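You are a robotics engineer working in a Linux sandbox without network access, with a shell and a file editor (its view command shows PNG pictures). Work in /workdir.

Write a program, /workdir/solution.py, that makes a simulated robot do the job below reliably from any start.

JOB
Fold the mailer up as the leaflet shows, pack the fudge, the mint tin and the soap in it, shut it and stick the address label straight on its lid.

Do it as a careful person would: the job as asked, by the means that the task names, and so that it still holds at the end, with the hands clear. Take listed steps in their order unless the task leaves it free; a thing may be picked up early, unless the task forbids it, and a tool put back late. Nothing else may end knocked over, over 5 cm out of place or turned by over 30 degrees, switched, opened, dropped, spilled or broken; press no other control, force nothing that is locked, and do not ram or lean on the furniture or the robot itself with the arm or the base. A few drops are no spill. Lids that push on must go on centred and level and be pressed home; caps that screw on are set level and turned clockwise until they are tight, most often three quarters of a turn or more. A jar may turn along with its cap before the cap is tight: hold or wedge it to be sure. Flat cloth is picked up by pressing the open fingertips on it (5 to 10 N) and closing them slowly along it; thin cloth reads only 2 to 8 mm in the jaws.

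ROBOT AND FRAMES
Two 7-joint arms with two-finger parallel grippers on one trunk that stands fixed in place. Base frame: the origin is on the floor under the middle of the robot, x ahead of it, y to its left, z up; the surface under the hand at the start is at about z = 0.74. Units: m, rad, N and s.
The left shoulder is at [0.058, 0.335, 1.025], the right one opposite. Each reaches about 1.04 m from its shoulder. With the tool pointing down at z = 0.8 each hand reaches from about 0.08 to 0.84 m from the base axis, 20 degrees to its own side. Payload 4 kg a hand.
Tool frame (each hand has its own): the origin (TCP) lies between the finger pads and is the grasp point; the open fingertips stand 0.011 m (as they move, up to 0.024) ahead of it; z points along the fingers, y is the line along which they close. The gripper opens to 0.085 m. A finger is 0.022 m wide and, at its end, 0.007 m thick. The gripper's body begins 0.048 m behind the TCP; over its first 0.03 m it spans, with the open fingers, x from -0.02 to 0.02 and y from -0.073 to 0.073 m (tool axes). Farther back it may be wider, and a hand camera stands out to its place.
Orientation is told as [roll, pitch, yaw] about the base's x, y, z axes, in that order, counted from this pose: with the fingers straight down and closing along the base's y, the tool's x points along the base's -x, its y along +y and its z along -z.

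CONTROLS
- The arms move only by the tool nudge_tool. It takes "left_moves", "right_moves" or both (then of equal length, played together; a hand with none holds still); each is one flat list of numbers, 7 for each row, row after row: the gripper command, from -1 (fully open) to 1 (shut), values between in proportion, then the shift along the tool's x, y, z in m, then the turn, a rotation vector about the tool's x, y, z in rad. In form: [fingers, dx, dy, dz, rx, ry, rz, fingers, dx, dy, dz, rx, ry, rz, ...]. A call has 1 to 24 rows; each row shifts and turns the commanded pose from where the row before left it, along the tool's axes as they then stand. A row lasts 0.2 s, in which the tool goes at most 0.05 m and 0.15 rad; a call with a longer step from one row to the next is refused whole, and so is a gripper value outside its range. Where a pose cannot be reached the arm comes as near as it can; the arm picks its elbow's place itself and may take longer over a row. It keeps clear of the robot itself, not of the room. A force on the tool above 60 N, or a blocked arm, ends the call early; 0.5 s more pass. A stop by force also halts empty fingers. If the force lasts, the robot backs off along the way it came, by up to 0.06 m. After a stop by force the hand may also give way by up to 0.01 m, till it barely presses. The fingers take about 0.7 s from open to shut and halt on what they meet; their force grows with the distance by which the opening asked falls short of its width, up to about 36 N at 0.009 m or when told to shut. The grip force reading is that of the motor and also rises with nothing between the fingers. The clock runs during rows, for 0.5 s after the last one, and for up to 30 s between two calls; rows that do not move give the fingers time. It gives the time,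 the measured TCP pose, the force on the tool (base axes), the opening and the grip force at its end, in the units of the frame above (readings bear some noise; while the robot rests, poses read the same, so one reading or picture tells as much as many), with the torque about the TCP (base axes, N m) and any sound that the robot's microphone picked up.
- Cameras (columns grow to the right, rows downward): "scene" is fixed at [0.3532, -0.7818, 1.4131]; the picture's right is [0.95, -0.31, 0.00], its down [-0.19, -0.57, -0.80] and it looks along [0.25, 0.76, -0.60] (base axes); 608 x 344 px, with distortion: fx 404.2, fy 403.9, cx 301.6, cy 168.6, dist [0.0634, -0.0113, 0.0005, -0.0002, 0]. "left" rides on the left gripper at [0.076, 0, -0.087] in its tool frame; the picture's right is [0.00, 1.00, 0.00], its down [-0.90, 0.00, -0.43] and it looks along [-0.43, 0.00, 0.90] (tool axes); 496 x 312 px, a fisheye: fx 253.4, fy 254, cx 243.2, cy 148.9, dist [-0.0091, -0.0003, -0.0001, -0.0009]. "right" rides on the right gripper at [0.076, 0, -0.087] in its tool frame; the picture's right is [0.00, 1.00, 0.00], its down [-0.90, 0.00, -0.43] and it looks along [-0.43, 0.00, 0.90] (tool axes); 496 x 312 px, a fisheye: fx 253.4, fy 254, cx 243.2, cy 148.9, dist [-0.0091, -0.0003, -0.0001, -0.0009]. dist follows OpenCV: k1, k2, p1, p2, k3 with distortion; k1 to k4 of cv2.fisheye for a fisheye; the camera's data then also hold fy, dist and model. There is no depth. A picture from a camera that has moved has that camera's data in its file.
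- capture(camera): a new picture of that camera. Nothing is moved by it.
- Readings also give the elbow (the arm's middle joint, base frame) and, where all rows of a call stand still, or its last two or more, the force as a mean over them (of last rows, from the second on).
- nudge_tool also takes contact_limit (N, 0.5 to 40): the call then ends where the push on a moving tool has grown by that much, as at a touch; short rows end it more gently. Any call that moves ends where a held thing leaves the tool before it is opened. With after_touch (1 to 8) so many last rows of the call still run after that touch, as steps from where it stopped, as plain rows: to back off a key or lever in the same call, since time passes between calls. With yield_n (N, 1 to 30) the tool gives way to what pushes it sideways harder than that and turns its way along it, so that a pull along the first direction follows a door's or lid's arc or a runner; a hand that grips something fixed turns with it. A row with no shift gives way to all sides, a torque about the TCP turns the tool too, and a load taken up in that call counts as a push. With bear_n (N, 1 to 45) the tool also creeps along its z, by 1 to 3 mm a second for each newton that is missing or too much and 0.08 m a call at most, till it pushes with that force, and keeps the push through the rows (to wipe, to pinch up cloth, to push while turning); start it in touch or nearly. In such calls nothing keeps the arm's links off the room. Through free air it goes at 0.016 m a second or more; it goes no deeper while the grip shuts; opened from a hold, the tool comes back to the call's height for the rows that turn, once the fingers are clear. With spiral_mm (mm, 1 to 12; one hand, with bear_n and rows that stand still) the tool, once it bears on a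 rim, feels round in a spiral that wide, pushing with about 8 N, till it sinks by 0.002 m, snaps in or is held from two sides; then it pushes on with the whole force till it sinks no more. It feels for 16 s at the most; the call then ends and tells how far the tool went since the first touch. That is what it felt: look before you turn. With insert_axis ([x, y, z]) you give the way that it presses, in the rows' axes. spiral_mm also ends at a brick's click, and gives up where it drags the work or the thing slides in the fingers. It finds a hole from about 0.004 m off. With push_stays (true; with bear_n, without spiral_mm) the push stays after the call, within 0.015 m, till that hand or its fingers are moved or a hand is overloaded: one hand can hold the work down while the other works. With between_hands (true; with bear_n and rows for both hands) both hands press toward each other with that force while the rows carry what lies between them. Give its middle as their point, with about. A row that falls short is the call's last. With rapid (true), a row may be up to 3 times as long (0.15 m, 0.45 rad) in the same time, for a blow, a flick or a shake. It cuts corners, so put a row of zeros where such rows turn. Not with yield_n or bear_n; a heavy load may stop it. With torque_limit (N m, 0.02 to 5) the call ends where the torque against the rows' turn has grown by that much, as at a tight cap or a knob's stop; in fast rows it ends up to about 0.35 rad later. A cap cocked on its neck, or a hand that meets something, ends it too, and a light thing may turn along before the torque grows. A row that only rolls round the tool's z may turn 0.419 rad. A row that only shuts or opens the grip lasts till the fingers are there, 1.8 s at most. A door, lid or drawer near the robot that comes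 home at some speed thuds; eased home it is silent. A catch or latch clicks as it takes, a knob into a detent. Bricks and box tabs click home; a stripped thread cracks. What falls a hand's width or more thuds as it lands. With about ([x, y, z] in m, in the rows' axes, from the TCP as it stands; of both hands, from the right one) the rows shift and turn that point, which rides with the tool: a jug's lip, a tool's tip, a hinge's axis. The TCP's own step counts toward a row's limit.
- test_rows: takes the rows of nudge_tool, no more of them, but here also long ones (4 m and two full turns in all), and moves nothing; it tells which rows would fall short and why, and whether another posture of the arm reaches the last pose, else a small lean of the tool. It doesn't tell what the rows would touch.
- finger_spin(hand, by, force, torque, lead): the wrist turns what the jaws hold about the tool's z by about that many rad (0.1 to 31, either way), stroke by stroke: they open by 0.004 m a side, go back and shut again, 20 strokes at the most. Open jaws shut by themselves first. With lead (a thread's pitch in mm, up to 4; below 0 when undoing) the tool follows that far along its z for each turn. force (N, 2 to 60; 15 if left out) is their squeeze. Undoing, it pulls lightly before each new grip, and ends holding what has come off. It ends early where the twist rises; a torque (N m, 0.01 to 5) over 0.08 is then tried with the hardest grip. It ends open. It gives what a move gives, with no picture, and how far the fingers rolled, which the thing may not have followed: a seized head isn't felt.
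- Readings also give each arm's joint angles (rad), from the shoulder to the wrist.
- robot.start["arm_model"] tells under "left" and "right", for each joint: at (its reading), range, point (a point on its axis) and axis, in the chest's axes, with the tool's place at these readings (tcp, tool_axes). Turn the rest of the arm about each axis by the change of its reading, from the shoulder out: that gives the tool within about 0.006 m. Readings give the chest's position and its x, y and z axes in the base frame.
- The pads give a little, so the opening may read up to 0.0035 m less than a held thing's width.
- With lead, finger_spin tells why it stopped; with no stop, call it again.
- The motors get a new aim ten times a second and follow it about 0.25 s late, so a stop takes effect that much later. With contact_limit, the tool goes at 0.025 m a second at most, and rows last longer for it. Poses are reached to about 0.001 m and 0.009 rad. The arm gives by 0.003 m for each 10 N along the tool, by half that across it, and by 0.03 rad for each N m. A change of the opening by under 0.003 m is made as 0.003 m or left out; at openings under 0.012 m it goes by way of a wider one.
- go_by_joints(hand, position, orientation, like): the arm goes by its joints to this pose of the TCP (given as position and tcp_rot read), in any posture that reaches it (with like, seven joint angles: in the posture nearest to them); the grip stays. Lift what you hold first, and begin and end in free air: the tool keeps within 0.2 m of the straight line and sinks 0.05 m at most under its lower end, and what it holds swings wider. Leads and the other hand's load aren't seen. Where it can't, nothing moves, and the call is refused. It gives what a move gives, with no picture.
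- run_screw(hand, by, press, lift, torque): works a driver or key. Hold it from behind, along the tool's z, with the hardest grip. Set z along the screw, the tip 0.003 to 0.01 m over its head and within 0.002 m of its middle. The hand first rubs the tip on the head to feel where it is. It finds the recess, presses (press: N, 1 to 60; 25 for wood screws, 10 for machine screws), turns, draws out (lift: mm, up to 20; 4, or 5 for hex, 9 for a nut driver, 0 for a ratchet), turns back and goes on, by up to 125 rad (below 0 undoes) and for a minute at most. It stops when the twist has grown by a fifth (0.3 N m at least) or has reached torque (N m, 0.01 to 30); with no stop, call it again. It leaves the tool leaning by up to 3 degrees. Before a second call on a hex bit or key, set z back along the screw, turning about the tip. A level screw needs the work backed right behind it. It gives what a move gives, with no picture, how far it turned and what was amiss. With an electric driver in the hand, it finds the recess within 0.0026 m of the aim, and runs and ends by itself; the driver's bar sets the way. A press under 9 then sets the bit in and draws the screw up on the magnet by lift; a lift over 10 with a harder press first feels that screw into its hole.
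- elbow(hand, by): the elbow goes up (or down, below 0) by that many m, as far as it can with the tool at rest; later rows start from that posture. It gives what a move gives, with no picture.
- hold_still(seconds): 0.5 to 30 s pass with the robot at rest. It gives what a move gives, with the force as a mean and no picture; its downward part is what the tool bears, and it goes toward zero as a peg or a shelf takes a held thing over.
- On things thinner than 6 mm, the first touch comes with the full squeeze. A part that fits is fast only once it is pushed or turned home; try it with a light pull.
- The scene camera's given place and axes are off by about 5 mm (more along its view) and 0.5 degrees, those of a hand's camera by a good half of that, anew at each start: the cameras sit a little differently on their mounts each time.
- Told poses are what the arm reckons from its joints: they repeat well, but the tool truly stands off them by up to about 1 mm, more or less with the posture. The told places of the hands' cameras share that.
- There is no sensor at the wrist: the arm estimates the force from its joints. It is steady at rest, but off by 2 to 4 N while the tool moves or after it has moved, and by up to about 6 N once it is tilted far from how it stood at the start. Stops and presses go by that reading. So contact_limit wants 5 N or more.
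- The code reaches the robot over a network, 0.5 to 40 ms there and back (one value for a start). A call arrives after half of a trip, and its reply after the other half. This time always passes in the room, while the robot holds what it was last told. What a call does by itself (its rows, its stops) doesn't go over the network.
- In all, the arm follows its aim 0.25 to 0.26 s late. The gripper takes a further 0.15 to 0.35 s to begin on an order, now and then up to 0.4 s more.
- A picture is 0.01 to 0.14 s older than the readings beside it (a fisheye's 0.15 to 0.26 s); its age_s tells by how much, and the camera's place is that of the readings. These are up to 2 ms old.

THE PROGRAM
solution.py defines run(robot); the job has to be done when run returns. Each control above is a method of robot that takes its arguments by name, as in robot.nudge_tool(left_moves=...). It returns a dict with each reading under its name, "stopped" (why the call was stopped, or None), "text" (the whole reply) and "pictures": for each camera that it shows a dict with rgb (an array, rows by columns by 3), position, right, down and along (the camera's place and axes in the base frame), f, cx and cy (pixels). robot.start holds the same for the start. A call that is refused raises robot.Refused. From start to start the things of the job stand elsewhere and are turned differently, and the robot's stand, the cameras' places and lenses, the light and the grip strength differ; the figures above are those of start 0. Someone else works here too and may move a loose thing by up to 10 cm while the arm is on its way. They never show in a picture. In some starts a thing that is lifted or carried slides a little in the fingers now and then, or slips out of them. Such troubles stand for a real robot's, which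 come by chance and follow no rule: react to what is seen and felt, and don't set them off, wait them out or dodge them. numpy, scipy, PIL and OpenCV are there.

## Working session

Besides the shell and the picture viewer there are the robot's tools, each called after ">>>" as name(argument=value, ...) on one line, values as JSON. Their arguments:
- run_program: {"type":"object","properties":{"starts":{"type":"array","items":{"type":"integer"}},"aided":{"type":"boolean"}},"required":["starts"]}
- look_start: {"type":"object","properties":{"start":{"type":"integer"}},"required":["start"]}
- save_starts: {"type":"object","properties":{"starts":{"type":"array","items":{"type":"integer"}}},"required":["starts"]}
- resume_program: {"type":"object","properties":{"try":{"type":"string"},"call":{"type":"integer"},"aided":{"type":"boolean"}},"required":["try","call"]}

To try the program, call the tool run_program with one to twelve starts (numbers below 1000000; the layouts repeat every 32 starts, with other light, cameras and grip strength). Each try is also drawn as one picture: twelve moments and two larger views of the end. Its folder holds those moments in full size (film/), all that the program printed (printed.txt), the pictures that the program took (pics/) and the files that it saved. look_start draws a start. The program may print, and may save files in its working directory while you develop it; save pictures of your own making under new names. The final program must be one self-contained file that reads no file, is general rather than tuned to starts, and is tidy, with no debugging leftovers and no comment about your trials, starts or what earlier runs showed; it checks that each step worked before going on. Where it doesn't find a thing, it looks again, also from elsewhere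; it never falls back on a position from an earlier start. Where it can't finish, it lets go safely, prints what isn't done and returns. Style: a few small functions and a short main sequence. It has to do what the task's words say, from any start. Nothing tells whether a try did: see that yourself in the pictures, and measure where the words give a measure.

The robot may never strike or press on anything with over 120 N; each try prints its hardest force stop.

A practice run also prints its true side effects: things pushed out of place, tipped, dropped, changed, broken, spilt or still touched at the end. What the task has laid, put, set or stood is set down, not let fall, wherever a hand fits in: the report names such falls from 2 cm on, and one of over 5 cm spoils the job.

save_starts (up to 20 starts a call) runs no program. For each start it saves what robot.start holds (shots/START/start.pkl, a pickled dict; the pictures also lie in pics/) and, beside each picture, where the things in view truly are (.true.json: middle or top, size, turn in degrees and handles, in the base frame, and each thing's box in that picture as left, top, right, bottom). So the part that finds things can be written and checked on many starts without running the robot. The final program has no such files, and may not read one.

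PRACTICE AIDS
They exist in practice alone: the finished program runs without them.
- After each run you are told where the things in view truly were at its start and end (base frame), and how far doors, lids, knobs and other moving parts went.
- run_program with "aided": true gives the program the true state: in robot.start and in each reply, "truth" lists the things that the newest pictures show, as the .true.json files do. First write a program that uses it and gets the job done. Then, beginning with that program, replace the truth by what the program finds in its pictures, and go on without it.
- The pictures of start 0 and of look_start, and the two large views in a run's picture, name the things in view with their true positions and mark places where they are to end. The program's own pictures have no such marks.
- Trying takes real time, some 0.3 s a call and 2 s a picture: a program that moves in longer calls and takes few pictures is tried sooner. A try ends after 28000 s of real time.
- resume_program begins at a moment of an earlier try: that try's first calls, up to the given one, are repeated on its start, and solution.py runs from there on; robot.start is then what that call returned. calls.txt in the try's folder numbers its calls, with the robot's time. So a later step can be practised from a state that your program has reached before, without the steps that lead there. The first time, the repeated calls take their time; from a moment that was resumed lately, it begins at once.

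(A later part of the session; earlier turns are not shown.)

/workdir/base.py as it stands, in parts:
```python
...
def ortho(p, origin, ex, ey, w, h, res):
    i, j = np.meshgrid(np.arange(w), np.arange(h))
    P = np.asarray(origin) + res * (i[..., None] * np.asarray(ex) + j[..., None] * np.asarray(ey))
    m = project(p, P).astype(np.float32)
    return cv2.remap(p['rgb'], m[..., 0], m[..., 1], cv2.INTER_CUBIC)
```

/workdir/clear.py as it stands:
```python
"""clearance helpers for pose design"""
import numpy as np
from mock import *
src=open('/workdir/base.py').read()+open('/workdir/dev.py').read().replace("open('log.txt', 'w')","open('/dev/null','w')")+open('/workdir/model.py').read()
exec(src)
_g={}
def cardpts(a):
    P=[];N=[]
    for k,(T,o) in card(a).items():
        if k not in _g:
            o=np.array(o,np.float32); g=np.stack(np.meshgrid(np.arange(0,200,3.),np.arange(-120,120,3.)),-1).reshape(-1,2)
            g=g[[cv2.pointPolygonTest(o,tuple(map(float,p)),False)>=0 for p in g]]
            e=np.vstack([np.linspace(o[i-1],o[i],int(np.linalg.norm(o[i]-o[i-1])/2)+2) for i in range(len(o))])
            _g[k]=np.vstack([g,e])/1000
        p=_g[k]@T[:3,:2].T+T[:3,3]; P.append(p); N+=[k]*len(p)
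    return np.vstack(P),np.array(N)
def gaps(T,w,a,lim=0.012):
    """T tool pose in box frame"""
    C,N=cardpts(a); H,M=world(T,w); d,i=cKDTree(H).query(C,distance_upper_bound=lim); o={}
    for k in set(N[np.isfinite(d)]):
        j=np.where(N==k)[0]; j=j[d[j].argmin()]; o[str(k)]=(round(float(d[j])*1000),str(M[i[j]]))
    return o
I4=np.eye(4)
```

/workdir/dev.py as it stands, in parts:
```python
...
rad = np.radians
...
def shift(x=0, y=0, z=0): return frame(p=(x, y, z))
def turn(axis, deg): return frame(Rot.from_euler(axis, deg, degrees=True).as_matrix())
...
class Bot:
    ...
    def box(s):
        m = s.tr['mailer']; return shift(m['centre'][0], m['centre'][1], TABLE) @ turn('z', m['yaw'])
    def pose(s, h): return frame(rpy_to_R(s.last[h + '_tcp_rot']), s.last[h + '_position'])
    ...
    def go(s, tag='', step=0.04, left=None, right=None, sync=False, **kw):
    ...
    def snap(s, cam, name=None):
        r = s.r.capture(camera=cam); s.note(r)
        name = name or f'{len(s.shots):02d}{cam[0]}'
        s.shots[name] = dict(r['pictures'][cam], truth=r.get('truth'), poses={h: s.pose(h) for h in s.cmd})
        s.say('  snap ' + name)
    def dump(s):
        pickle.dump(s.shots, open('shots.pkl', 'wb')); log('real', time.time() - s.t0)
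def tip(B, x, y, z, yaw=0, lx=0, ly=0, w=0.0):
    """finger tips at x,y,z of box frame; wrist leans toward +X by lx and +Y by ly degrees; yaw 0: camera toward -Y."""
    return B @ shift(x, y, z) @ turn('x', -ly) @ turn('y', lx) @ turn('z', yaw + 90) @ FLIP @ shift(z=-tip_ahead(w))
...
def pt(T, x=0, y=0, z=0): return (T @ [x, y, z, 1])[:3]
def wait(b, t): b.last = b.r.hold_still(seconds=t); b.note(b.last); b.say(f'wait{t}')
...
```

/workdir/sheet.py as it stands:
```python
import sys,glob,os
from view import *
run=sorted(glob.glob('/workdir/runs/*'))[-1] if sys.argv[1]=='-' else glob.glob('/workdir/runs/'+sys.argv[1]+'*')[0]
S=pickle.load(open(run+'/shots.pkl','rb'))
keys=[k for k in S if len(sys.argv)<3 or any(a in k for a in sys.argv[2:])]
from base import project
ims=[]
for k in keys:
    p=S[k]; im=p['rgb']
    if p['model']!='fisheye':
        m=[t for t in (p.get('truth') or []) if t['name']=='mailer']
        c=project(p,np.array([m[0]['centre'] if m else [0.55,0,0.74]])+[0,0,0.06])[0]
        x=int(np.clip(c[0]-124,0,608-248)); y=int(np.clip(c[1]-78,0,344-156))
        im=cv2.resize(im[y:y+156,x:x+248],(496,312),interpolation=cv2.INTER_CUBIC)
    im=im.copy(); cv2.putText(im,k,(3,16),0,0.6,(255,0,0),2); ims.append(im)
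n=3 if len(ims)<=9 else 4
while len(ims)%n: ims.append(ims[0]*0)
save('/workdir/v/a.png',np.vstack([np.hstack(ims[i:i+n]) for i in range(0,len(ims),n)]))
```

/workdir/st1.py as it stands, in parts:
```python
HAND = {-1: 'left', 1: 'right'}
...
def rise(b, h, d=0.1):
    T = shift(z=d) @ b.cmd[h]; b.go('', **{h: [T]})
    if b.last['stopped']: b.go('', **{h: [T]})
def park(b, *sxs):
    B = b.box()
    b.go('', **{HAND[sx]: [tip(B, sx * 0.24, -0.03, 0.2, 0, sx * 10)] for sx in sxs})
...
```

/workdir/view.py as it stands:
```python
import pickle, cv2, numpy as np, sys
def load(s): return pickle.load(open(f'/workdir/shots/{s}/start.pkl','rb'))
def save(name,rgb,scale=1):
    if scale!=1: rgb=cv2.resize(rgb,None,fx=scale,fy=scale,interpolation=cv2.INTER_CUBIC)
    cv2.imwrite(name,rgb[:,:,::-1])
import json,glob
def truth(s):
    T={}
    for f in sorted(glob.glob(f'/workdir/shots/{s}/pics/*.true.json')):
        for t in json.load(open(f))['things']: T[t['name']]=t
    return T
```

```bash
cd /workdir && python3 - <<'E'
from view import *
from clear import *
import collections
D=collections.defaultdict(list)
for s in range(32):
    T=truth(s)
    if 'mailer' not in T: continue
    m=T['mailer']; c=np.array(m['centre']); a=rad(m['yaw']); R=np.array([[np.cos(a),np.sin(a),0],[-np.sin(a),np.cos(a),0],[0,0,1]])
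    for k,t in T.items():
        if 'pivot' in t:
            k2=k.replace('left ','').replace('right ','')
            D[k2].append(np.abs(np.r_[(R@(t['pivot']-c))[:2],(R@(t['centre']-c))[:2],(R@(t.get('handles',[c])[0]-c))[:2]]))
for k,v in D.items(): print(k,len(v),(np.mean(v,0)*1000).round(1))
ims=[]
for run,k in(('023','00l'),('023','02l'),('028','00l'),('028','01l')):
    p=pickle.load(open(glob.glob(f'runs/{run}*')[0]+'/shots.pkl','rb'))[k]
    m=[t for t in p['truth'] if t['name']=='mailer'][0]; B=shift(*m['centre'][:2],.74)@turn('z',m['yaw'])
    im=ortho(p,pt(B,-0.26,0.07,0.0025),B[:3,0],-B[:3,1],760,520,0.00025)
    for X in (-244.5,-242,-239.5,-174.2,-167.3,-98.3,-91.4): u=int((X+260)*4); im[::8,u]=(255,0,0)
    ims.append(im)
save('v/a.png',np.vstack([np.hstack(ims[:2]),np.hstack(ims[2:])]))
E
```

```text
mailer inner wall 41 [174.1   0.8 208.1   0.9 234.4   0.9]
mailer wall top 45 [167.3   0.7 170.9   0.7   0.    0. ]
mailer front ear 44 [ 95.   94.1 121.3  92.  141.9  88.1]
mailer outer wall 47 [ 98.4   0.5 133.    0.6   0.    0. ]
mailer lid wing 25 [ 87.  183.8 112.9 185.7 139.3 197.2]
mailer lid 13 [  0.6 128.    0.8 185.6   0.    0. ]
mailer back ear 34 [ 94.8  94.4 121.2  92.3 141.8  88.4]
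mailer back wall 25 [ 0.4 59.1  0.5 93.8  0.   0. ]
mailer tuck flap 12 [  0.9 242.7   1.2 273.7   1.3 296.8]
mailer front wall 26 [ 0.4 59.   0.5 93.   0.   0. ]
```

View /workdir/v/a.png

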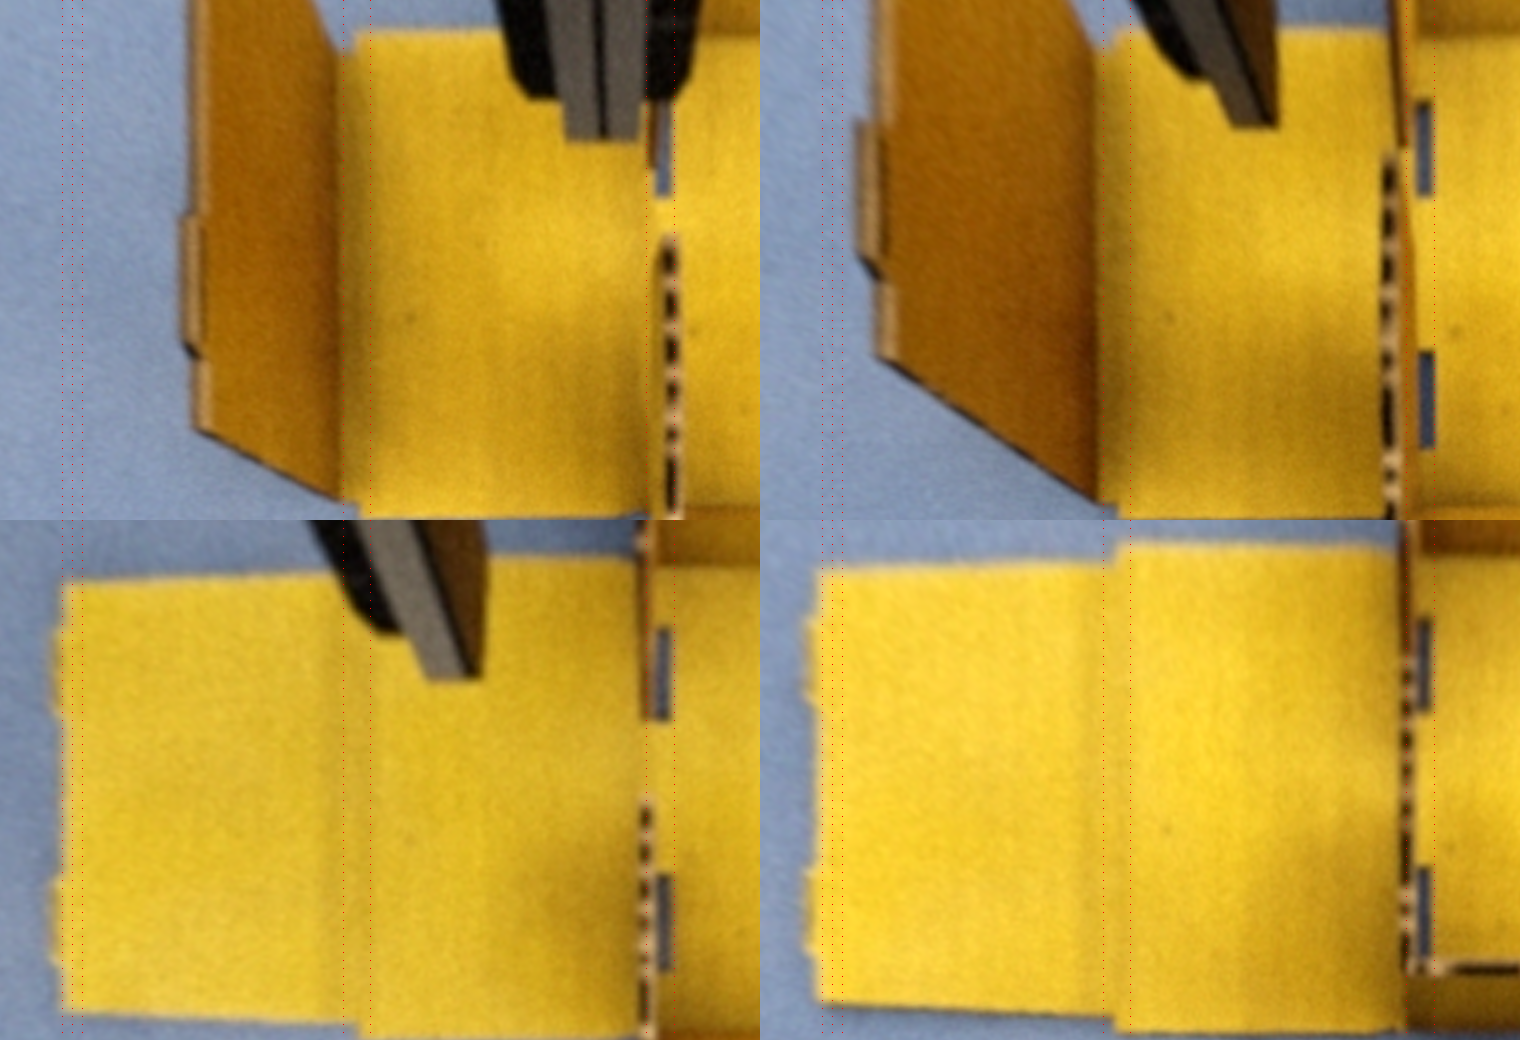

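```bash
cd /workdir && sed -n 127,137p runs/032*/calls.txt; cat > e8.py <<'E'
def run(robot):
    b = Bot(robot); sx = -1
    b.snap('left')
    B = b.box(); h = HAND[sx]; o = HAND[-sx]
    P = lambda x, z, w, lean=0: tip(B, sx * (0.0995 + x), 0.012, z, 0, sx * lean, -20, w=w) @ shift(y=sx * w / 2)
    b.go('w', left=[0.03, P(0.006, 0.02, 0.03, -5)])
    for z in (0.012, 0.008, 0.004, 0.0, -0.004, -0.008, -0.012):
        b.go(f'z{z}', **{h: [P(0.006, z, 0.03, -5)]})
        if b.last[h + '_ft_force'][2] > 36: break
    wait(b, 5)
    for w in (0.024, 0.018, 0.013, 0.0):
        b.go(f'w{w}', **{h: [w, P(0.005, 0.004, max(w, 0.013), -5)]}); wait(b, 1)
    b.go('open', **{h: [0.04]})
    b.go('up', **{h: [P(0.015, 0.12, 0.04)]})
    b.go('open', right=[0.04]); rise(b, 'right'); park(b, 1)
    b.snap(h); b.snap(o); wait(b, 5)
    b.dump()
E
./mk st1.py e8.py
```

```text
127 283.1 s nudge_tool
128 284.3 s nudge_tool
129 288.0 s nudge_tool
130 289.4 s nudge_tool
131 290.7 s nudge_tool
132 290.7 s capture
133 290.8 s capture
134 292.9 s nudge_tool
135 294.4 s hold_still
136 296.3 s nudge_tool
137 297.6 s nudge_tool
```

>>> resume_program(try="032_start15", call=135, aided=true)

```text
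start 15: the program ran to its end; ended at 334 s after 25 calls; force stops 0; side effects: none; picture: runs/034_start15/film.png
truly, at the start (base frame, m): mailer middle [0.496, 0.001, 0.741], turned -93.0 degrees; fudge middle [0.788, 0.176, 0.748], turned -34.0 degrees; mailer inside top [0.5, 0.0, 0.743], turned -93.0 degrees; mint tin middle [0.607, 0.335, 0.748], turned -76.0 degrees; soap middle [0.72, 0.339, 0.748], turned -93.0 degrees; address label middle [0.537, -0.445, 0.816], turned -80.0 degrees; mailer left inner wall middle [0.507, 0.209, 0.741], turned to 0.0 degrees (shut 90.0, open 0.0); mailer left wall top middle [0.505, 0.171, 0.741], turned to 0.0 degrees (shut 90.0, open 0.0); mailer left outer wall middle [0.503, 0.133, 0.741], turned to -0.0 degrees (shut 90.0, open 0.0); mailer left back ear middle [0.594, 0.117, 0.741], turned to 0.0 degrees (shut 90.0, open 0.0); mailer left front ear middle [0.41, 0.126, 0.741], turned to -0.0 degrees (shut 90.0, open 0.0); mailer right front ear middle [0.398, -0.116, 0.741], turned to -0.0 degrees (shut 90.0, open 0.0); mailer right outer wall middle [0.49, -0.132, 0.741], turned to -0.0 degrees (shut 90.0, open 0.0); mailer right wall top middle [0.488, -0.17, 0.741], turned to 0.0 degrees (shut 90.0, open 0.0); mailer right inner wall middle [0.486, -0.207, 0.741], turned to 0.0 degrees (shut 90.0, open 0.0); mailer left lid wing middle [0.687, 0.104, 0.741], turned to 0.0 degrees (shut 90.0, open 0.0)
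truly, at the end (base frame, m): mailer middle [0.524, 0.008, 0.741], turned -94.0 degrees; fudge middle [0.788, 0.176, 0.748], turned -34.0 degrees; mailer inside top [0.528, 0.007, 0.743], turned -94.0 degrees; mint tin middle [0.607, 0.335, 0.748], turned -76.0 degrees; soap middle [0.72, 0.339, 0.748], turned -93.0 degrees; address label middle [0.537, -0.445, 0.816], turned -80.0 degrees; mailer left inner wall middle [0.533, 0.116, 0.809], turned to 87.0 degrees (shut 90.0, open 0.0); mailer left lid wing middle [0.608, 0.114, 0.867], turned to -1.5 degrees (shut 90.0, open 0.0); mailer left wall top middle [0.535, 0.149, 0.799], turned to 29.8 degrees (shut 90.0, open 0.0); mailer left front ear middle [0.494, 0.105, 0.778], turned to 89.8 degrees (shut 90.0, open 0.0); mailer left back ear middle [0.568, 0.1, 0.778], turned to 88.8 degrees (shut 90.0, open 0.0); mailer left outer wall middle [0.534, 0.127, 0.769], turned to 51.7 degrees (shut 90.0, open 0.0); mailer lid middle [0.599, 0.002, 0.867], turned to -0.4 degrees (shut 90.0, open 0.0); mailer tuck flap middle [0.611, 0.001, 0.954], turned to -0.0 degrees (shut 90.0, open 0.0); mailer front wall middle [0.461, 0.012, 0.775], turned to 81.8 degrees (shut 90.0, open 0.0); mailer back wall middle [0.587, 0.003, 0.776], turned to 82.9 degrees (shut 90.0, open 0.0)
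truly, parts that move: mailer left inner wall turns from 90 (shut) to 0 (open) degrees: 0 at the start, 0 to 125.2 on the way, 87 at the end; mailer left wall top turns from 90 (shut) to 0 (open) degrees: 0 at the start, 0 to 61 on the way, 29.8 at the end; mailer left outer wall turns from 90 (shut) to 0 (open) degrees: -0 at the start, -0 to 90.4 on the way, 51.7 at the end; mailer left back ear turns from 90 (shut) to 0 (open) degrees: 0 at the start, 0 to 90.1 on the way, 88.8 at the end; mailer left front ear turns from 90 (shut) to 0 (open) degrees: -0 at the start, -0 to 90.1 on the way, 89.8 at the end; mailer right front ear turns from 90 (shut) to 0 (open) degrees: -0 at the start, -0 to 93.1 on the way, 89.6 at the end; mailer right outer wall turns from 90 (shut) to 0 (open) degrees: -0 at the start, -0 to 0.4 on the way, 0.4 at the end; mailer right wall top turns from 90 (shut) to 0 (open) degrees: 0 at the start, 0 to 0 on the way, 0 at the end
```

```bash
cd /workdir && ./lg | cut -c1-400 | tail -42; python3 sheet.py -
```

```text
  snap 00l t294 | (0.521, 0.008, -93.0, 0) Lbe=90 Lfe=90 Li=122 Lo=90 Lt=58 Lw=-3 Rbe=92 Rfe=92
w t297 l:e-1.0,-0.7,1.1 F-3,9,3 w23 | (0.522, 0.006, -93.0, 0) Li=125 Lt=44
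   >> stopped in row 1 (left hand): the held thing left the tool; the commanded pose is now the measured one
z0.012 t298 l:e0.1,-1.9,4.8 F-1,1,2 w30 B=91 Li=123 Lt=42
z0.008 t299 l:e1.4,0.2,5.2 F-1,4,12 w30 Li=125
z0.004 t300 l:e1.4,0.1,8.9 F-2,4,18 w30
z0.0 t300 l:e1.2,-0.5,12.6 F-4,5,25 w30 Li=120 Lt=47
z-0.004 t301 l:e1.2,-1.0,16.0 F-5,6,31 w32 Li=113 Lt=54
z-0.008 t302 l:e1.2,-1.2,19.5 F-6,7,38 w32 Li=109 Lt=58
wait5 t307 Li=107 Lt=61
w0.024 t309 l:e1.1,-1.4,7.9 F-2,1,16 w26 Li=125 Lt=46
wait1 t311
   >> stopped in row 2 (left hand): the held thing left the tool; the commanded pose is now the measured one
w0.018 t313 l:e1.3,-1.6,7.5 F0,0,3 w18 F=88 Li=121 Lt=55
wait1 t315
   >> stopped in row 2 (left hand): the held thing left the tool; the commanded pose is now the measured one
w0.013 t317 l:e0.8,-2.5,7.1 F-2,-0,3 w14 Li=119 Lt=61
wait1 t318 Rbe=91 Rfe=92
w0.0 t320 l:e0.9,-3.0,7.2 F-1,-2,12 w10
wait1 t321
open t323 l:e0.4,-2.4,7.8 F0,1,2 w40 Li=115 Lt=52
up t324 l:e0.2,0.4,-0.5 F-0,-1,-1 w40 | (0.524, 0.008, -94.0, 0) Lbe=89 Li=87 Lt=30 Lw=-2 Rbe=90 Rfe=90
open t326 r:e1.0,-2.5,-0.4 F-1,1,0 w40 F=82 Rbe=88
  snap 01l t328 B=83 Lo=52
  snap 02r t328
wait5 t334
real 59.93566274642944
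```

```bash
cd /workdir && cat > e8.py <<'E'
def run(robot):
    b = Bot(robot); sx = -1
    h = HAND[sx]; o = HAND[-sx]
    b.snap('scene')
    b.go('more', step=0.005, right=[shift(z=-0.018) @ b.cmd[o]]); wait(b, 1); b.snap('scene')
    b.go('ease', step=0.005, right=[shift(z=0.003) @ b.pose(o)]); b.snap('scene')
    B = b.box()
    P = lambda x, z, w, lean=0: tip(B, sx * (0.0995 + x), 0.012, z, 0, sx * lean, -20, w=w) @ shift(y=sx * w / 2)
    b.go('w', left=[0.013, P(0.002, 0.02, 0.013)])
    for z in (0.012, 0.008, 0.004, 0.0, -0.004, -0.008, -0.012, -0.016, -0.02):
        b.go(f'z{z}', **{h: [P(0.002, z, 0.013)]})
        if b.last[h + '_ft_force'][2] > 46: break
    wait(b, 3); b.snap('scene')
    b.go('pinch', **{h: [0.0]}); wait(b, 1)
    b.go('open', **{h: [0.04]})
    b.go('up', **{h: [P(0.015, 0.12, 0.04)]})
    b.go('open', right=[0.04]); rise(b, 'right'); park(b, 1)
    b.snap(h); b.snap(o); wait(b, 5)
    b.dump()
E
./mk st1.py e8.py
```

```text
(no output)
```

>>> resume_program(try="032_start15", call=131, aided=true)

```text
start 15: the program ran to its end; ended at 324 s after 27 calls; force stops 0; side effects: none; picture: runs/035_start15/film.png
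truly, at the start (base frame, m): mailer middle [0.496, 0.001, 0.741], turned -93.0 degrees; fudge middle [0.788, 0.176, 0.748], turned -34.0 degrees; mailer inside top [0.5, 0.0, 0.743], turned -93.0 degrees; mint tin middle [0.607, 0.335, 0.748], turned -76.0 degrees; soap middle [0.72, 0.339, 0.748], turned -93.0 degrees; address label middle [0.537, -0.445, 0.816], turned -80.0 degrees; mailer left inner wall middle [0.507, 0.209, 0.741], turned to 0.0 degrees (shut 90.0, open 0.0); mailer left wall top middle [0.505, 0.171, 0.741], turned to 0.0 degrees (shut 90.0, open 0.0); mailer left outer wall middle [0.503, 0.133, 0.741], turned to -0.0 degrees (shut 90.0, open 0.0); mailer left back ear middle [0.594, 0.117, 0.741], turned to 0.0 degrees (shut 90.0, open 0.0); mailer left front ear middle [0.41, 0.126, 0.741], turned to -0.0 degrees (shut 90.0, open 0.0); mailer right front ear middle [0.398, -0.116, 0.741], turned to -0.0 degrees (shut 90.0, open 0.0); mailer right outer wall middle [0.49, -0.132, 0.741], turned to -0.0 degrees (shut 90.0, open 0.0); mailer right wall top middle [0.488, -0.17, 0.741], turned to 0.0 degrees (shut 90.0, open 0.0); mailer right inner wall middle [0.486, -0.207, 0.741], turned to 0.0 degrees (shut 90.0, open 0.0); mailer left lid wing middle [0.687, 0.104, 0.741], turned to 0.0 degrees (shut 90.0, open 0.0)
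truly, at the end (base frame, m): mailer middle [0.523, 0.009, 0.741], turned -94.0 degrees; fudge middle [0.788, 0.176, 0.748], turned -34.0 degrees; mailer inside top [0.527, 0.009, 0.743], turned -94.0 degrees; mint tin middle [0.607, 0.335, 0.748], turned -76.0 degrees; soap middle [0.72, 0.339, 0.748], turned -93.0 degrees; address label middle [0.537, -0.445, 0.816], turned -80.0 degrees; mailer left inner wall middle [0.531, 0.118, 0.809], turned to 82.8 degrees (shut 90.0, open 0.0); mailer left lid wing middle [0.606, 0.116, 0.867], turned to -1.5 degrees (shut 90.0, open 0.0); mailer left wall top middle [0.533, 0.151, 0.799], turned to 34.0 degrees (shut 90.0, open 0.0); mailer left front ear middle [0.492, 0.107, 0.778], turned to 89.5 degrees (shut 90.0, open 0.0); mailer left back ear middle [0.567, 0.102, 0.778], turned to 88.7 degrees (shut 90.0, open 0.0); mailer left outer wall middle [0.532, 0.129, 0.769], turned to 51.5 degrees (shut 90.0, open 0.0); mailer lid middle [0.597, 0.004, 0.867], turned to -0.1 degrees (shut 90.0, open 0.0); mailer tuck flap middle [0.608, 0.003, 0.955], turned to -0.0 degrees (shut 90.0, open 0.0); mailer back wall middle [0.586, 0.005, 0.776], turned to 82.9 degrees (shut 90.0, open 0.0); mailer front wall middle [0.459, 0.014, 0.775], turned to 81.8 degrees (shut 90.0, open 0.0)
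truly, parts that move: mailer left inner wall turns from 90 (shut) to 0 (open) degrees: 0 at the start, 0 to 123.7 on the way, 82.8 at the end; mailer left wall top turns from 90 (shut) to 0 (open) degrees: 0 at the start, 0 to 69.6 on the way, 34 at the end; mailer left outer wall turns from 90 (shut) to 0 (open) degrees: -0 at the start, -0 to 90.4 on the way, 51.5 at the end; mailer left back ear turns from 90 (shut) to 0 (open) degrees: 0 at the start, 0 to 90.2 on the way, 88.7 at the end; mailer left front ear turns from 90 (shut) to 0 (open) degrees: -0 at the start, -0 to 90.2 on the way, 89.5 at the end; mailer right front ear turns from 90 (shut) to 0 (open) degrees: -0 at the start, -0 to 93 on the way, 89.3 at the end; mailer right outer wall turns from 90 (shut) to 0 (open) degrees: -0 at the start, -0 to 0.3 on the way, 0 at the end; mailer right wall top turns from 90 (shut) to 0 (open) degrees: 0 at the start, 0 to 0.1 on the way, 0.1 at the end
```

```bash
cd /workdir && ./lg | cut -c1-400 | tail -42; python3 sheet.py -
```

```text
  snap 00s t291 | (0.521, 0.009, -93.0, 0) Lbe=90 Lfe=90 Li=121 Lo=90 Lt=42 Lw=-3 Rbe=92 Rfe=92
more t292 r:e1.0,-0.6,12.5 F-10,-7,41 w3 F=91
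wait1 t294
  snap 01s t294
ease t295 r:e0.1,0.0,-2.9 F-3,-1,11 w3
  snap 02s t295
   >> stopped in row 2 (left hand): the held thing left the tool; the commanded pose is now the measured one
w t298 l:e-0.2,-0.7,0.7 F-0,-2,-0 w13 | (0.523, 0.01, -94.0, 0) Li=123 Lt=53 Lw=-2
z0.012 t299 l:e-0.9,-0.6,-0.3 F0,-2,3 w13 | (0.522, 0.009, -94.0, 0) Li=124
z0.008 t300 l:e0.1,-0.7,3.0 F-2,-2,7 w13 Rfe=91
z0.004 t300 l:e-0.2,-0.8,6.0 F-3,-2,13 w13 Li=120 Lt=56 Rbe=91
z0.0 t301 l:e0.0,-1.0,8.8 F-5,-0,19 w13 Li=107 Lt=69
z-0.004 t302 l:e0.1,-1.0,12.6 F-6,1,26 w13
z-0.008 t302 l:e0.1,-1.2,16.4 F-8,3,34 w13
z-0.012 t303 l:e0.2,-1.4,20.3 F-10,4,42 w13
z-0.016 t304 l:e0.2,-1.5,24.3 F-9,5,49 w14
wait3 t307
  snap 03s t307
pinch t308 l:e0.6,-1.1,24.2 F-10,7,48 w13
wait1 t310
open t312 l:e0.2,0.5,26.1 F-1,2,3 w40 Lt=58
up t314 l:e-0.6,0.3,-0.7 F-1,-1,-0 w40 | (0.523, 0.01, -94.0, 0) Li=83 Lt=34 Rbe=90 Rfe=90
open t315 r:e0.9,-0.1,-2.7 F-1,0,3 w40 F=86 Rbe=88
  snap 04l t318 | (0.523, 0.009, -94.0, 0) B=83 F=82 Lo=52
  snap 05r t318
wait5 t324
real 54.24108576774597
```

```bash
cd /workdir && sed -n 131,142p runs/035*/calls.txt; cat > e8.py <<'E'
def run(robot):
    b = Bot(robot); sx = -1
    h = HAND[sx]; o = HAND[-sx]
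    b.snap('scene'); b.w[h] = 0.013
    B = b.box()
    P = lambda x, z, w, lean=-8: tip(B, sx * x, 0.012, z, 0, sx * lean, -22, w=w) @ shift(y=-sx * w / 2)
    b.go('w', left=[P(0.092, 0.016, 0.013)])
    b.go('w', left=[P(0.095, 0.016, 0.013)])
    for z in (0.012, 0.008, 0.004, 0.0, -0.004, -0.008, -0.012, -0.016, -0.02):
        b.go(f'z{z}', **{h: [P(0.095, z, 0.013)]})
        if b.last[h + '_ft_force'][2] > 46: break
    wait(b, 3); b.snap('scene')
    b.go('up', **{h: [P(0.09, 0.02, 0.013)]})
    b.go('open', **{h: [0.04]})
    b.go('up', **{h: [P(0.075, 0.12, 0.04)]})
    b.go('open', right=[0.04]); rise(b, 'right'); park(b, 1)
    b.snap(h); b.snap(o); wait(b, 5)
    b.dump()
E
./mk st1.py e8.py
```

```text
131 290.7 s nudge_tool
132 290.7 s capture
133 292.1 s nudge_tool
134 293.6 s hold_still
135 293.6 s capture
136 295.0 s nudge_tool
137 295.0 s capture
138 298.1 s nudge_tool
139 298.8 s nudge_tool
140 299.5 s nudge_tool
141 300.2 s nudge_tool
142 301.0 s nudge_tool
```

>>> resume_program(try="035_start15", call=138, aided=true)

```text
start 15: the program ran to its end; ended at 324 s after 22 calls; force stops 0; side effects: none; picture: runs/036_start15/film.png
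truly, at the start (base frame, m): mailer middle [0.496, 0.001, 0.741], turned -93.0 degrees; fudge middle [0.788, 0.176, 0.748], turned -34.0 degrees; mailer inside top [0.5, 0.0, 0.743], turned -93.0 degrees; mint tin middle [0.607, 0.335, 0.748], turned -76.0 degrees; soap middle [0.72, 0.339, 0.748], turned -93.0 degrees; address label middle [0.537, -0.445, 0.816], turned -80.0 degrees; mailer left inner wall middle [0.507, 0.209, 0.741], turned to 0.0 degrees (shut 90.0, open 0.0); mailer left wall top middle [0.505, 0.171, 0.741], turned to 0.0 degrees (shut 90.0, open 0.0); mailer left outer wall middle [0.503, 0.133, 0.741], turned to -0.0 degrees (shut 90.0, open 0.0); mailer left back ear middle [0.594, 0.117, 0.741], turned to 0.0 degrees (shut 90.0, open 0.0); mailer left front ear middle [0.41, 0.126, 0.741], turned to -0.0 degrees (shut 90.0, open 0.0); mailer right front ear middle [0.398, -0.116, 0.741], turned to -0.0 degrees (shut 90.0, open 0.0); mailer right outer wall middle [0.49, -0.132, 0.741], turned to -0.0 degrees (shut 90.0, open 0.0); mailer right wall top middle [0.488, -0.17, 0.741], turned to 0.0 degrees (shut 90.0, open 0.0); mailer right inner wall middle [0.486, -0.207, 0.741], turned to 0.0 degrees (shut 90.0, open 0.0); mailer left lid wing middle [0.687, 0.104, 0.741], turned to 0.0 degrees (shut 90.0, open 0.0)
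truly, at the end (base frame, m): mailer middle [0.523, 0.009, 0.741], turned -94.0 degrees; fudge middle [0.788, 0.176, 0.748], turned -34.0 degrees; mailer inside top [0.527, 0.009, 0.743], turned -94.0 degrees; mint tin middle [0.607, 0.335, 0.748], turned -76.0 degrees; soap middle [0.72, 0.339, 0.748], turned -93.0 degrees; address label middle [0.537, -0.445, 0.816], turned -80.0 degrees; mailer left inner wall middle [0.53, 0.117, 0.809], turned to 82.5 degrees (shut 90.0, open 0.0); mailer left lid wing middle [0.606, 0.116, 0.867], turned to -1.5 degrees (shut 90.0, open 0.0); mailer left wall top middle [0.532, 0.15, 0.799], turned to 34.3 degrees (shut 90.0, open 0.0); mailer left back ear middle [0.566, 0.102, 0.778], turned to 88.7 degrees (shut 90.0, open 0.0); mailer left front ear middle [0.492, 0.107, 0.778], turned to 89.5 degrees (shut 90.0, open 0.0); mailer left outer wall middle [0.531, 0.129, 0.769], turned to 51.6 degrees (shut 90.0, open 0.0); mailer lid middle [0.597, 0.004, 0.867], turned to -0.1 degrees (shut 90.0, open 0.0); mailer tuck flap middle [0.608, 0.003, 0.955], turned to -0.0 degrees (shut 90.0, open 0.0); mailer back wall middle [0.586, 0.005, 0.776], turned to 82.9 degrees (shut 90.0, open 0.0); mailer front wall middle [0.459, 0.014, 0.775], turned to 81.8 degrees (shut 90.0, open 0.0)
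truly, parts that move: mailer left inner wall turns from 90 (shut) to 0 (open) degrees: 0 at the start, 0 to 122.7 on the way, 82.5 at the end; mailer left wall top turns from 90 (shut) to 0 (open) degrees: 0 at the start, 0 to 76.3 on the way, 34.3 at the end; mailer left outer wall turns from 90 (shut) to 0 (open) degrees: -0 at the start, -0 to 90.4 on the way, 51.6 at the end; mailer left back ear turns from 90 (shut) to 0 (open) degrees: 0 at the start, 0 to 90.1 on the way, 88.7 at the end; mailer left front ear turns from 90 (shut) to 0 (open) degrees: -0 at the start, -0 to 90.1 on the way, 89.5 at the end; mailer right front ear turns from 90 (shut) to 0 (open) degrees: -0 at the start, -0 to 93 on the way, 89.6 at the end; mailer right outer wall turns from 90 (shut) to 0 (open) degrees: -0 at the start, -0 to 2.6 on the way, 0 at the end; mailer right wall top turns from 90 (shut) to 0 (open) degrees: 0 at the start, 0 to 0.1 on the way, 0.1 at the end
```

```bash
cd /workdir && ./lg | cut -c1-400 | tail -42; python3 sheet.py -
```

```text
  snap 00s t298 | (0.523, 0.01, -94.0, 0) Lbe=90 Lfe=90 Li=123 Lo=90 Lt=53 Lw=-2 Rbe=92 Rfe=92
w t299 l:e-0.5,-1.4,2.0 F-2,-2,3 w15 | (0.523, 0.009, -94.0, 0) Li=122 Lt=58
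w t300 l:e-0.6,-3.8,2.0 F-2,-4,4 w15 | (0.523, 0.01, -94.0, 0) Li=121 Lt=59
z0.012 t301 l:e-0.4,-3.8,5.5 F-4,-4,11 w15
z0.008 t302 l:e0.2,-2.9,6.2 F-4,-2,14 w15
z0.004 t304 l:e0.6,-3.2,7.6 F-4,-1,15 w16 F=90 Li=120 Lt=60
z0.0 t304 l:e0.6,-3.1,11.2 F-3,-1,20 w16
z-0.004 t305 l:e0.7,-2.9,14.9 F-5,1,27 w16
z-0.008 t306 l:e0.7,-2.9,18.6 F-7,2,34 w16 Li=118 Lt=62 Rfe=91
z-0.012 t306 l:e0.6,-3.2,22.3 F-8,4,41 w17 Li=116 Lt=64 Rbe=91
z-0.016 t307 l:e0.6,-3.1,25.8 F-10,4,47 w18 Li=112 Lt=68
wait3 t311 Li=104 Lt=76
  snap 01s t311
up t312 l:e0.2,0.4,0.2 F-1,1,-2 w14 | (0.523, 0.01, -94.0, 3) Li=118 Lt=61 Ro=3
open t313 l:e0.2,-0.8,0.3 F-1,-2,0 w40 | (0.522, 0.011, -94.0, 0) Li=113 Lo=89 Lt=50 Ro=0
up t314 l:e0.3,0.2,0.4 F-2,-1,-1 w40 | (0.523, 0.01, -94.0, 0) Lbe=89 Li=82 Lt=34
open t315 r:e-0.4,-0.7,0.1 F0,1,3 w40 | (0.523, 0.009, -94.0, 0) F=86 Rbe=88
  snap 02l t318 B=83 F=82 Lo=52
  snap 03r t318
wait5 t324
real 48.73684906959534
```

```bash
cd /workdir && cat > e8.py <<'E'
def run(robot):
    b = Bot(robot); sx = -1
    h = HAND[sx]; o = HAND[-sx]
    b.snap('scene'); b.w[h] = 0.013
    B = b.box()
    P = lambda x, z, w=0.0165, lean=-4: tip(B, sx * x, 0.012, z, 0, sx * lean, -24, w=w) @ shift(y=-sx * w / 2)
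    b.go('w', left=[0.0165, P(0.092, 0.02)])
    b.go('w', left=[P(0.094, 0.02)])
    for z in (0.012, 0.008, 0.004, 0.0, -0.004, -0.008, -0.012, -0.016, -0.02):
        b.go(f'z{z}', **{h: [P(0.094, z)]})
        if b.last[h + '_ft_force'][2] > 44: break
    wait(b, 3); wait(b, 6)
    for z in (0.0, 0.008, 0.014, 0.02): b.go('up', **{h: [P(0.091, z)]})
    b.go('open', **{h: [0.04]})
    b.go('up', **{h: [P(0.075, 0.12, 0.04)]})
    b.go('open', right=[0.04]); rise(b, 'right'); park(b, 1)
    b.snap(h); b.snap(o); wait(b, 5)
    b.dump()
E
./mk st1.py e8.py
```

```text
(no output)
```

>>> resume_program(try="035_start15", call=138, aided=true)

```text
start 15: the program ran to its end; ended at 331 s after 25 calls; force stops 0; side effects: none; picture: runs/037_start15/film.png
truly, at the start (base frame, m): mailer middle [0.496, 0.001, 0.741], turned -93.0 degrees; fudge middle [0.788, 0.176, 0.748], turned -34.0 degrees; mailer inside top [0.5, 0.0, 0.743], turned -93.0 degrees; mint tin middle [0.607, 0.335, 0.748], turned -76.0 degrees; soap middle [0.72, 0.339, 0.748], turned -93.0 degrees; address label middle [0.537, -0.445, 0.816], turned -80.0 degrees; mailer left inner wall middle [0.507, 0.209, 0.741], turned to 0.0 degrees (shut 90.0, open 0.0); mailer left wall top middle [0.505, 0.171, 0.741], turned to 0.0 degrees (shut 90.0, open 0.0); mailer left outer wall middle [0.503, 0.133, 0.741], turned to -0.0 degrees (shut 90.0, open 0.0); mailer left back ear middle [0.594, 0.117, 0.741], turned to 0.0 degrees (shut 90.0, open 0.0); mailer left front ear middle [0.41, 0.126, 0.741], turned to -0.0 degrees (shut 90.0, open 0.0); mailer right front ear middle [0.398, -0.116, 0.741], turned to -0.0 degrees (shut 90.0, open 0.0); mailer right outer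 wall middle [0.49, -0.132, 0.741], turned to -0.0 degrees (shut 90.0, open 0.0); mailer right wall top middle [0.488, -0.17, 0.741], turned to 0.0 degrees (shut 90.0, open 0.0); mailer right inner wall middle [0.486, -0.207, 0.741], turned to 0.0 degrees (shut 90.0, open 0.0); mailer left lid wing middle [0.687, 0.104, 0.741], turned to 0.0 degrees (shut 90.0, open 0.0)
truly, at the end (base frame, m): mailer middle [0.523, 0.008, 0.741], turned -94.0 degrees; fudge middle [0.788, 0.176, 0.748], turned -34.0 degrees; mailer inside top [0.527, 0.008, 0.743], turned -94.0 degrees; mint tin middle [0.607, 0.335, 0.748], turned -76.0 degrees; soap middle [0.72, 0.339, 0.748], turned -93.0 degrees; address label middle [0.537, -0.445, 0.816], turned -80.0 degrees; mailer left lid wing middle [0.59, 0.116, 0.868], turned to -1.5 degrees (shut 90.0, open 0.0); mailer left wall top middle [0.53, 0.103, 0.81], turned to 92.2 degrees (shut 90.0, open 0.0); mailer left inner wall middle [0.53, 0.099, 0.776], turned to 87.2 degrees (shut 90.0, open 0.0); mailer left outer wall middle [0.53, 0.106, 0.776], turned to 89.6 degrees (shut 90.0, open 0.0); mailer lid middle [0.58, 0.004, 0.868], turned to -0.1 degrees (shut 90.0, open 0.0); mailer tuck flap middle [0.58, 0.004, 0.956], turned to -0.0 degrees (shut 90.0, open 0.0); mailer back wall middle [0.581, 0.004, 0.776], turned to 90.7 degrees (shut 90.0, open 0.0); mailer front wall middle [0.464, 0.012, 0.776], turned to 90.2 degrees (shut 90.0, open 0.0); mailer right lid wing middle [0.572, -0.109, 0.868], turned to 0.0 degrees (shut 90.0, open 0.0); mailer right front ear middle [0.483, -0.084, 0.775], turned to 89.5 degrees (shut 90.0, open 0.0)
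truly, parts that move: mailer left inner wall turns from 90 (shut) to 0 (open) degrees: 0 at the start, 0 to 123.7 on the way, 87.2 at the end; mailer left wall top turns from 90 (shut) to 0 (open) degrees: 0 at the start, 0 to 94.1 on the way, 92.2 at the end; mailer left outer wall turns from 90 (shut) to 0 (open) degrees: -0 at the start, -0 to 90.5 on the way, 89.6 at the end; mailer left back ear turns from 90 (shut) to 0 (open) degrees: 0 at the start, 0 to 0 on the way, 0 at the end; mailer left front ear turns from 90 (shut) to 0 (open) degrees: -0 at the start, -0 to 90.1 on the way, 89.5 at the end; mailer right front ear turns from 90 (shut) to 0 (open) degrees: -0 at the start, -0 to 91.6 on the way, 89.5 at the end; mailer right outer wall turns from 90 (shut) to 0 (open) degrees: -0 at the start, -0 to 0.6 on the way, 0 at the end; mailer right wall top turns from 90 (shut) to 0 (open) degrees: 0 at the start, 0 to 0 on the way, 0 at the end
```

```bash
cd /workdir && ./lg | cut -c1-400 | tail -42; python3 sheet.py -
```

```text
  snap 00s t298 | (0.523, 0.01, -94.0, 0) B=91 F=90 Lfe=90 Li=123 Lo=90 Lt=53 Lw=-2 Rbe=92 Rfe=92
w t299 l:e-0.7,-2.3,-0.2 F-2,-5,1 w17 | (0.524, 0.011, -94.0, 0) Li=124
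w t300 l:e-0.6,-2.6,-0.1 F-2,-5,0 w17 | (0.524, 0.012, -95.0, 0) Lt=54 Rfe=91
z0.012 t300 l:e0.0,-2.2,2.0 F0,-6,4 w17 Li=123 Lt=56 Rbe=90
z0.008 t301 l:e-0.2,-2.0,4.9 F-1,-4,10 w17 Li=122 Lt=57
z0.004 t302 l:e-0.1,-2.2,8.0 F-4,-1,17 w16 Li=114 Lt=65 Rfe=90
   >> heard: click, click
z0.0 t303 l:e-0.2,-2.7,10.2 F-4,-2,20 w16 Li=98 Lt=83 Rbe=89
z-0.004 t303 l:e-0.3,-3.3,13.3 F-4,-0,26 w16 | (0.523, 0.012, -95.0, 0) Li=92 Lt=88
z-0.008 t304 l:e-0.3,-3.6,17.0 F-6,1,32 w16 Li=90 Lt=90
z-0.012 t305 l:e-0.2,-3.9,20.6 F-7,2,38 w16 Li=87 Lt=94
z-0.016 t306 l:e-0.2,-4.0,24.5 F-9,4,46 w16
wait3 t309 | (0.524, 0.012, -95.0, 0) Rfe=89
wait6 t316
up t316 l:e0.6,-1.1,8.9 F-3,1,17 w16
up t317 l:e0.5,-0.3,1.5 F0,-1,4 w16 | (0.524, 0.011, -95.0, 0)
up t318 l:e0.1,-0.3,-0.0 F-1,-1,-2 w16
up t319 l:e-0.1,0.1,0.4 F1,-2,-3 w16 | (0.524, 0.011, -95.0, 1) Lt=92
open t320 l:e-0.1,0.1,0.5 F1,-1,-3 w40 | (0.524, 0.011, -94.0, 0)
up t322 l:e-0.0,-1.2,0.0 F-0,-1,-1 w40 | (0.523, 0.011, -95.0, 0) Rfe=90
open t323 r:e-0.4,-1.2,-0.9 F-1,1,0 w40 | (0.523, 0.008, -94.0, 0)
  snap 01l t326
  snap 02r t326
wait5 t331
real 58.193044662475586
```

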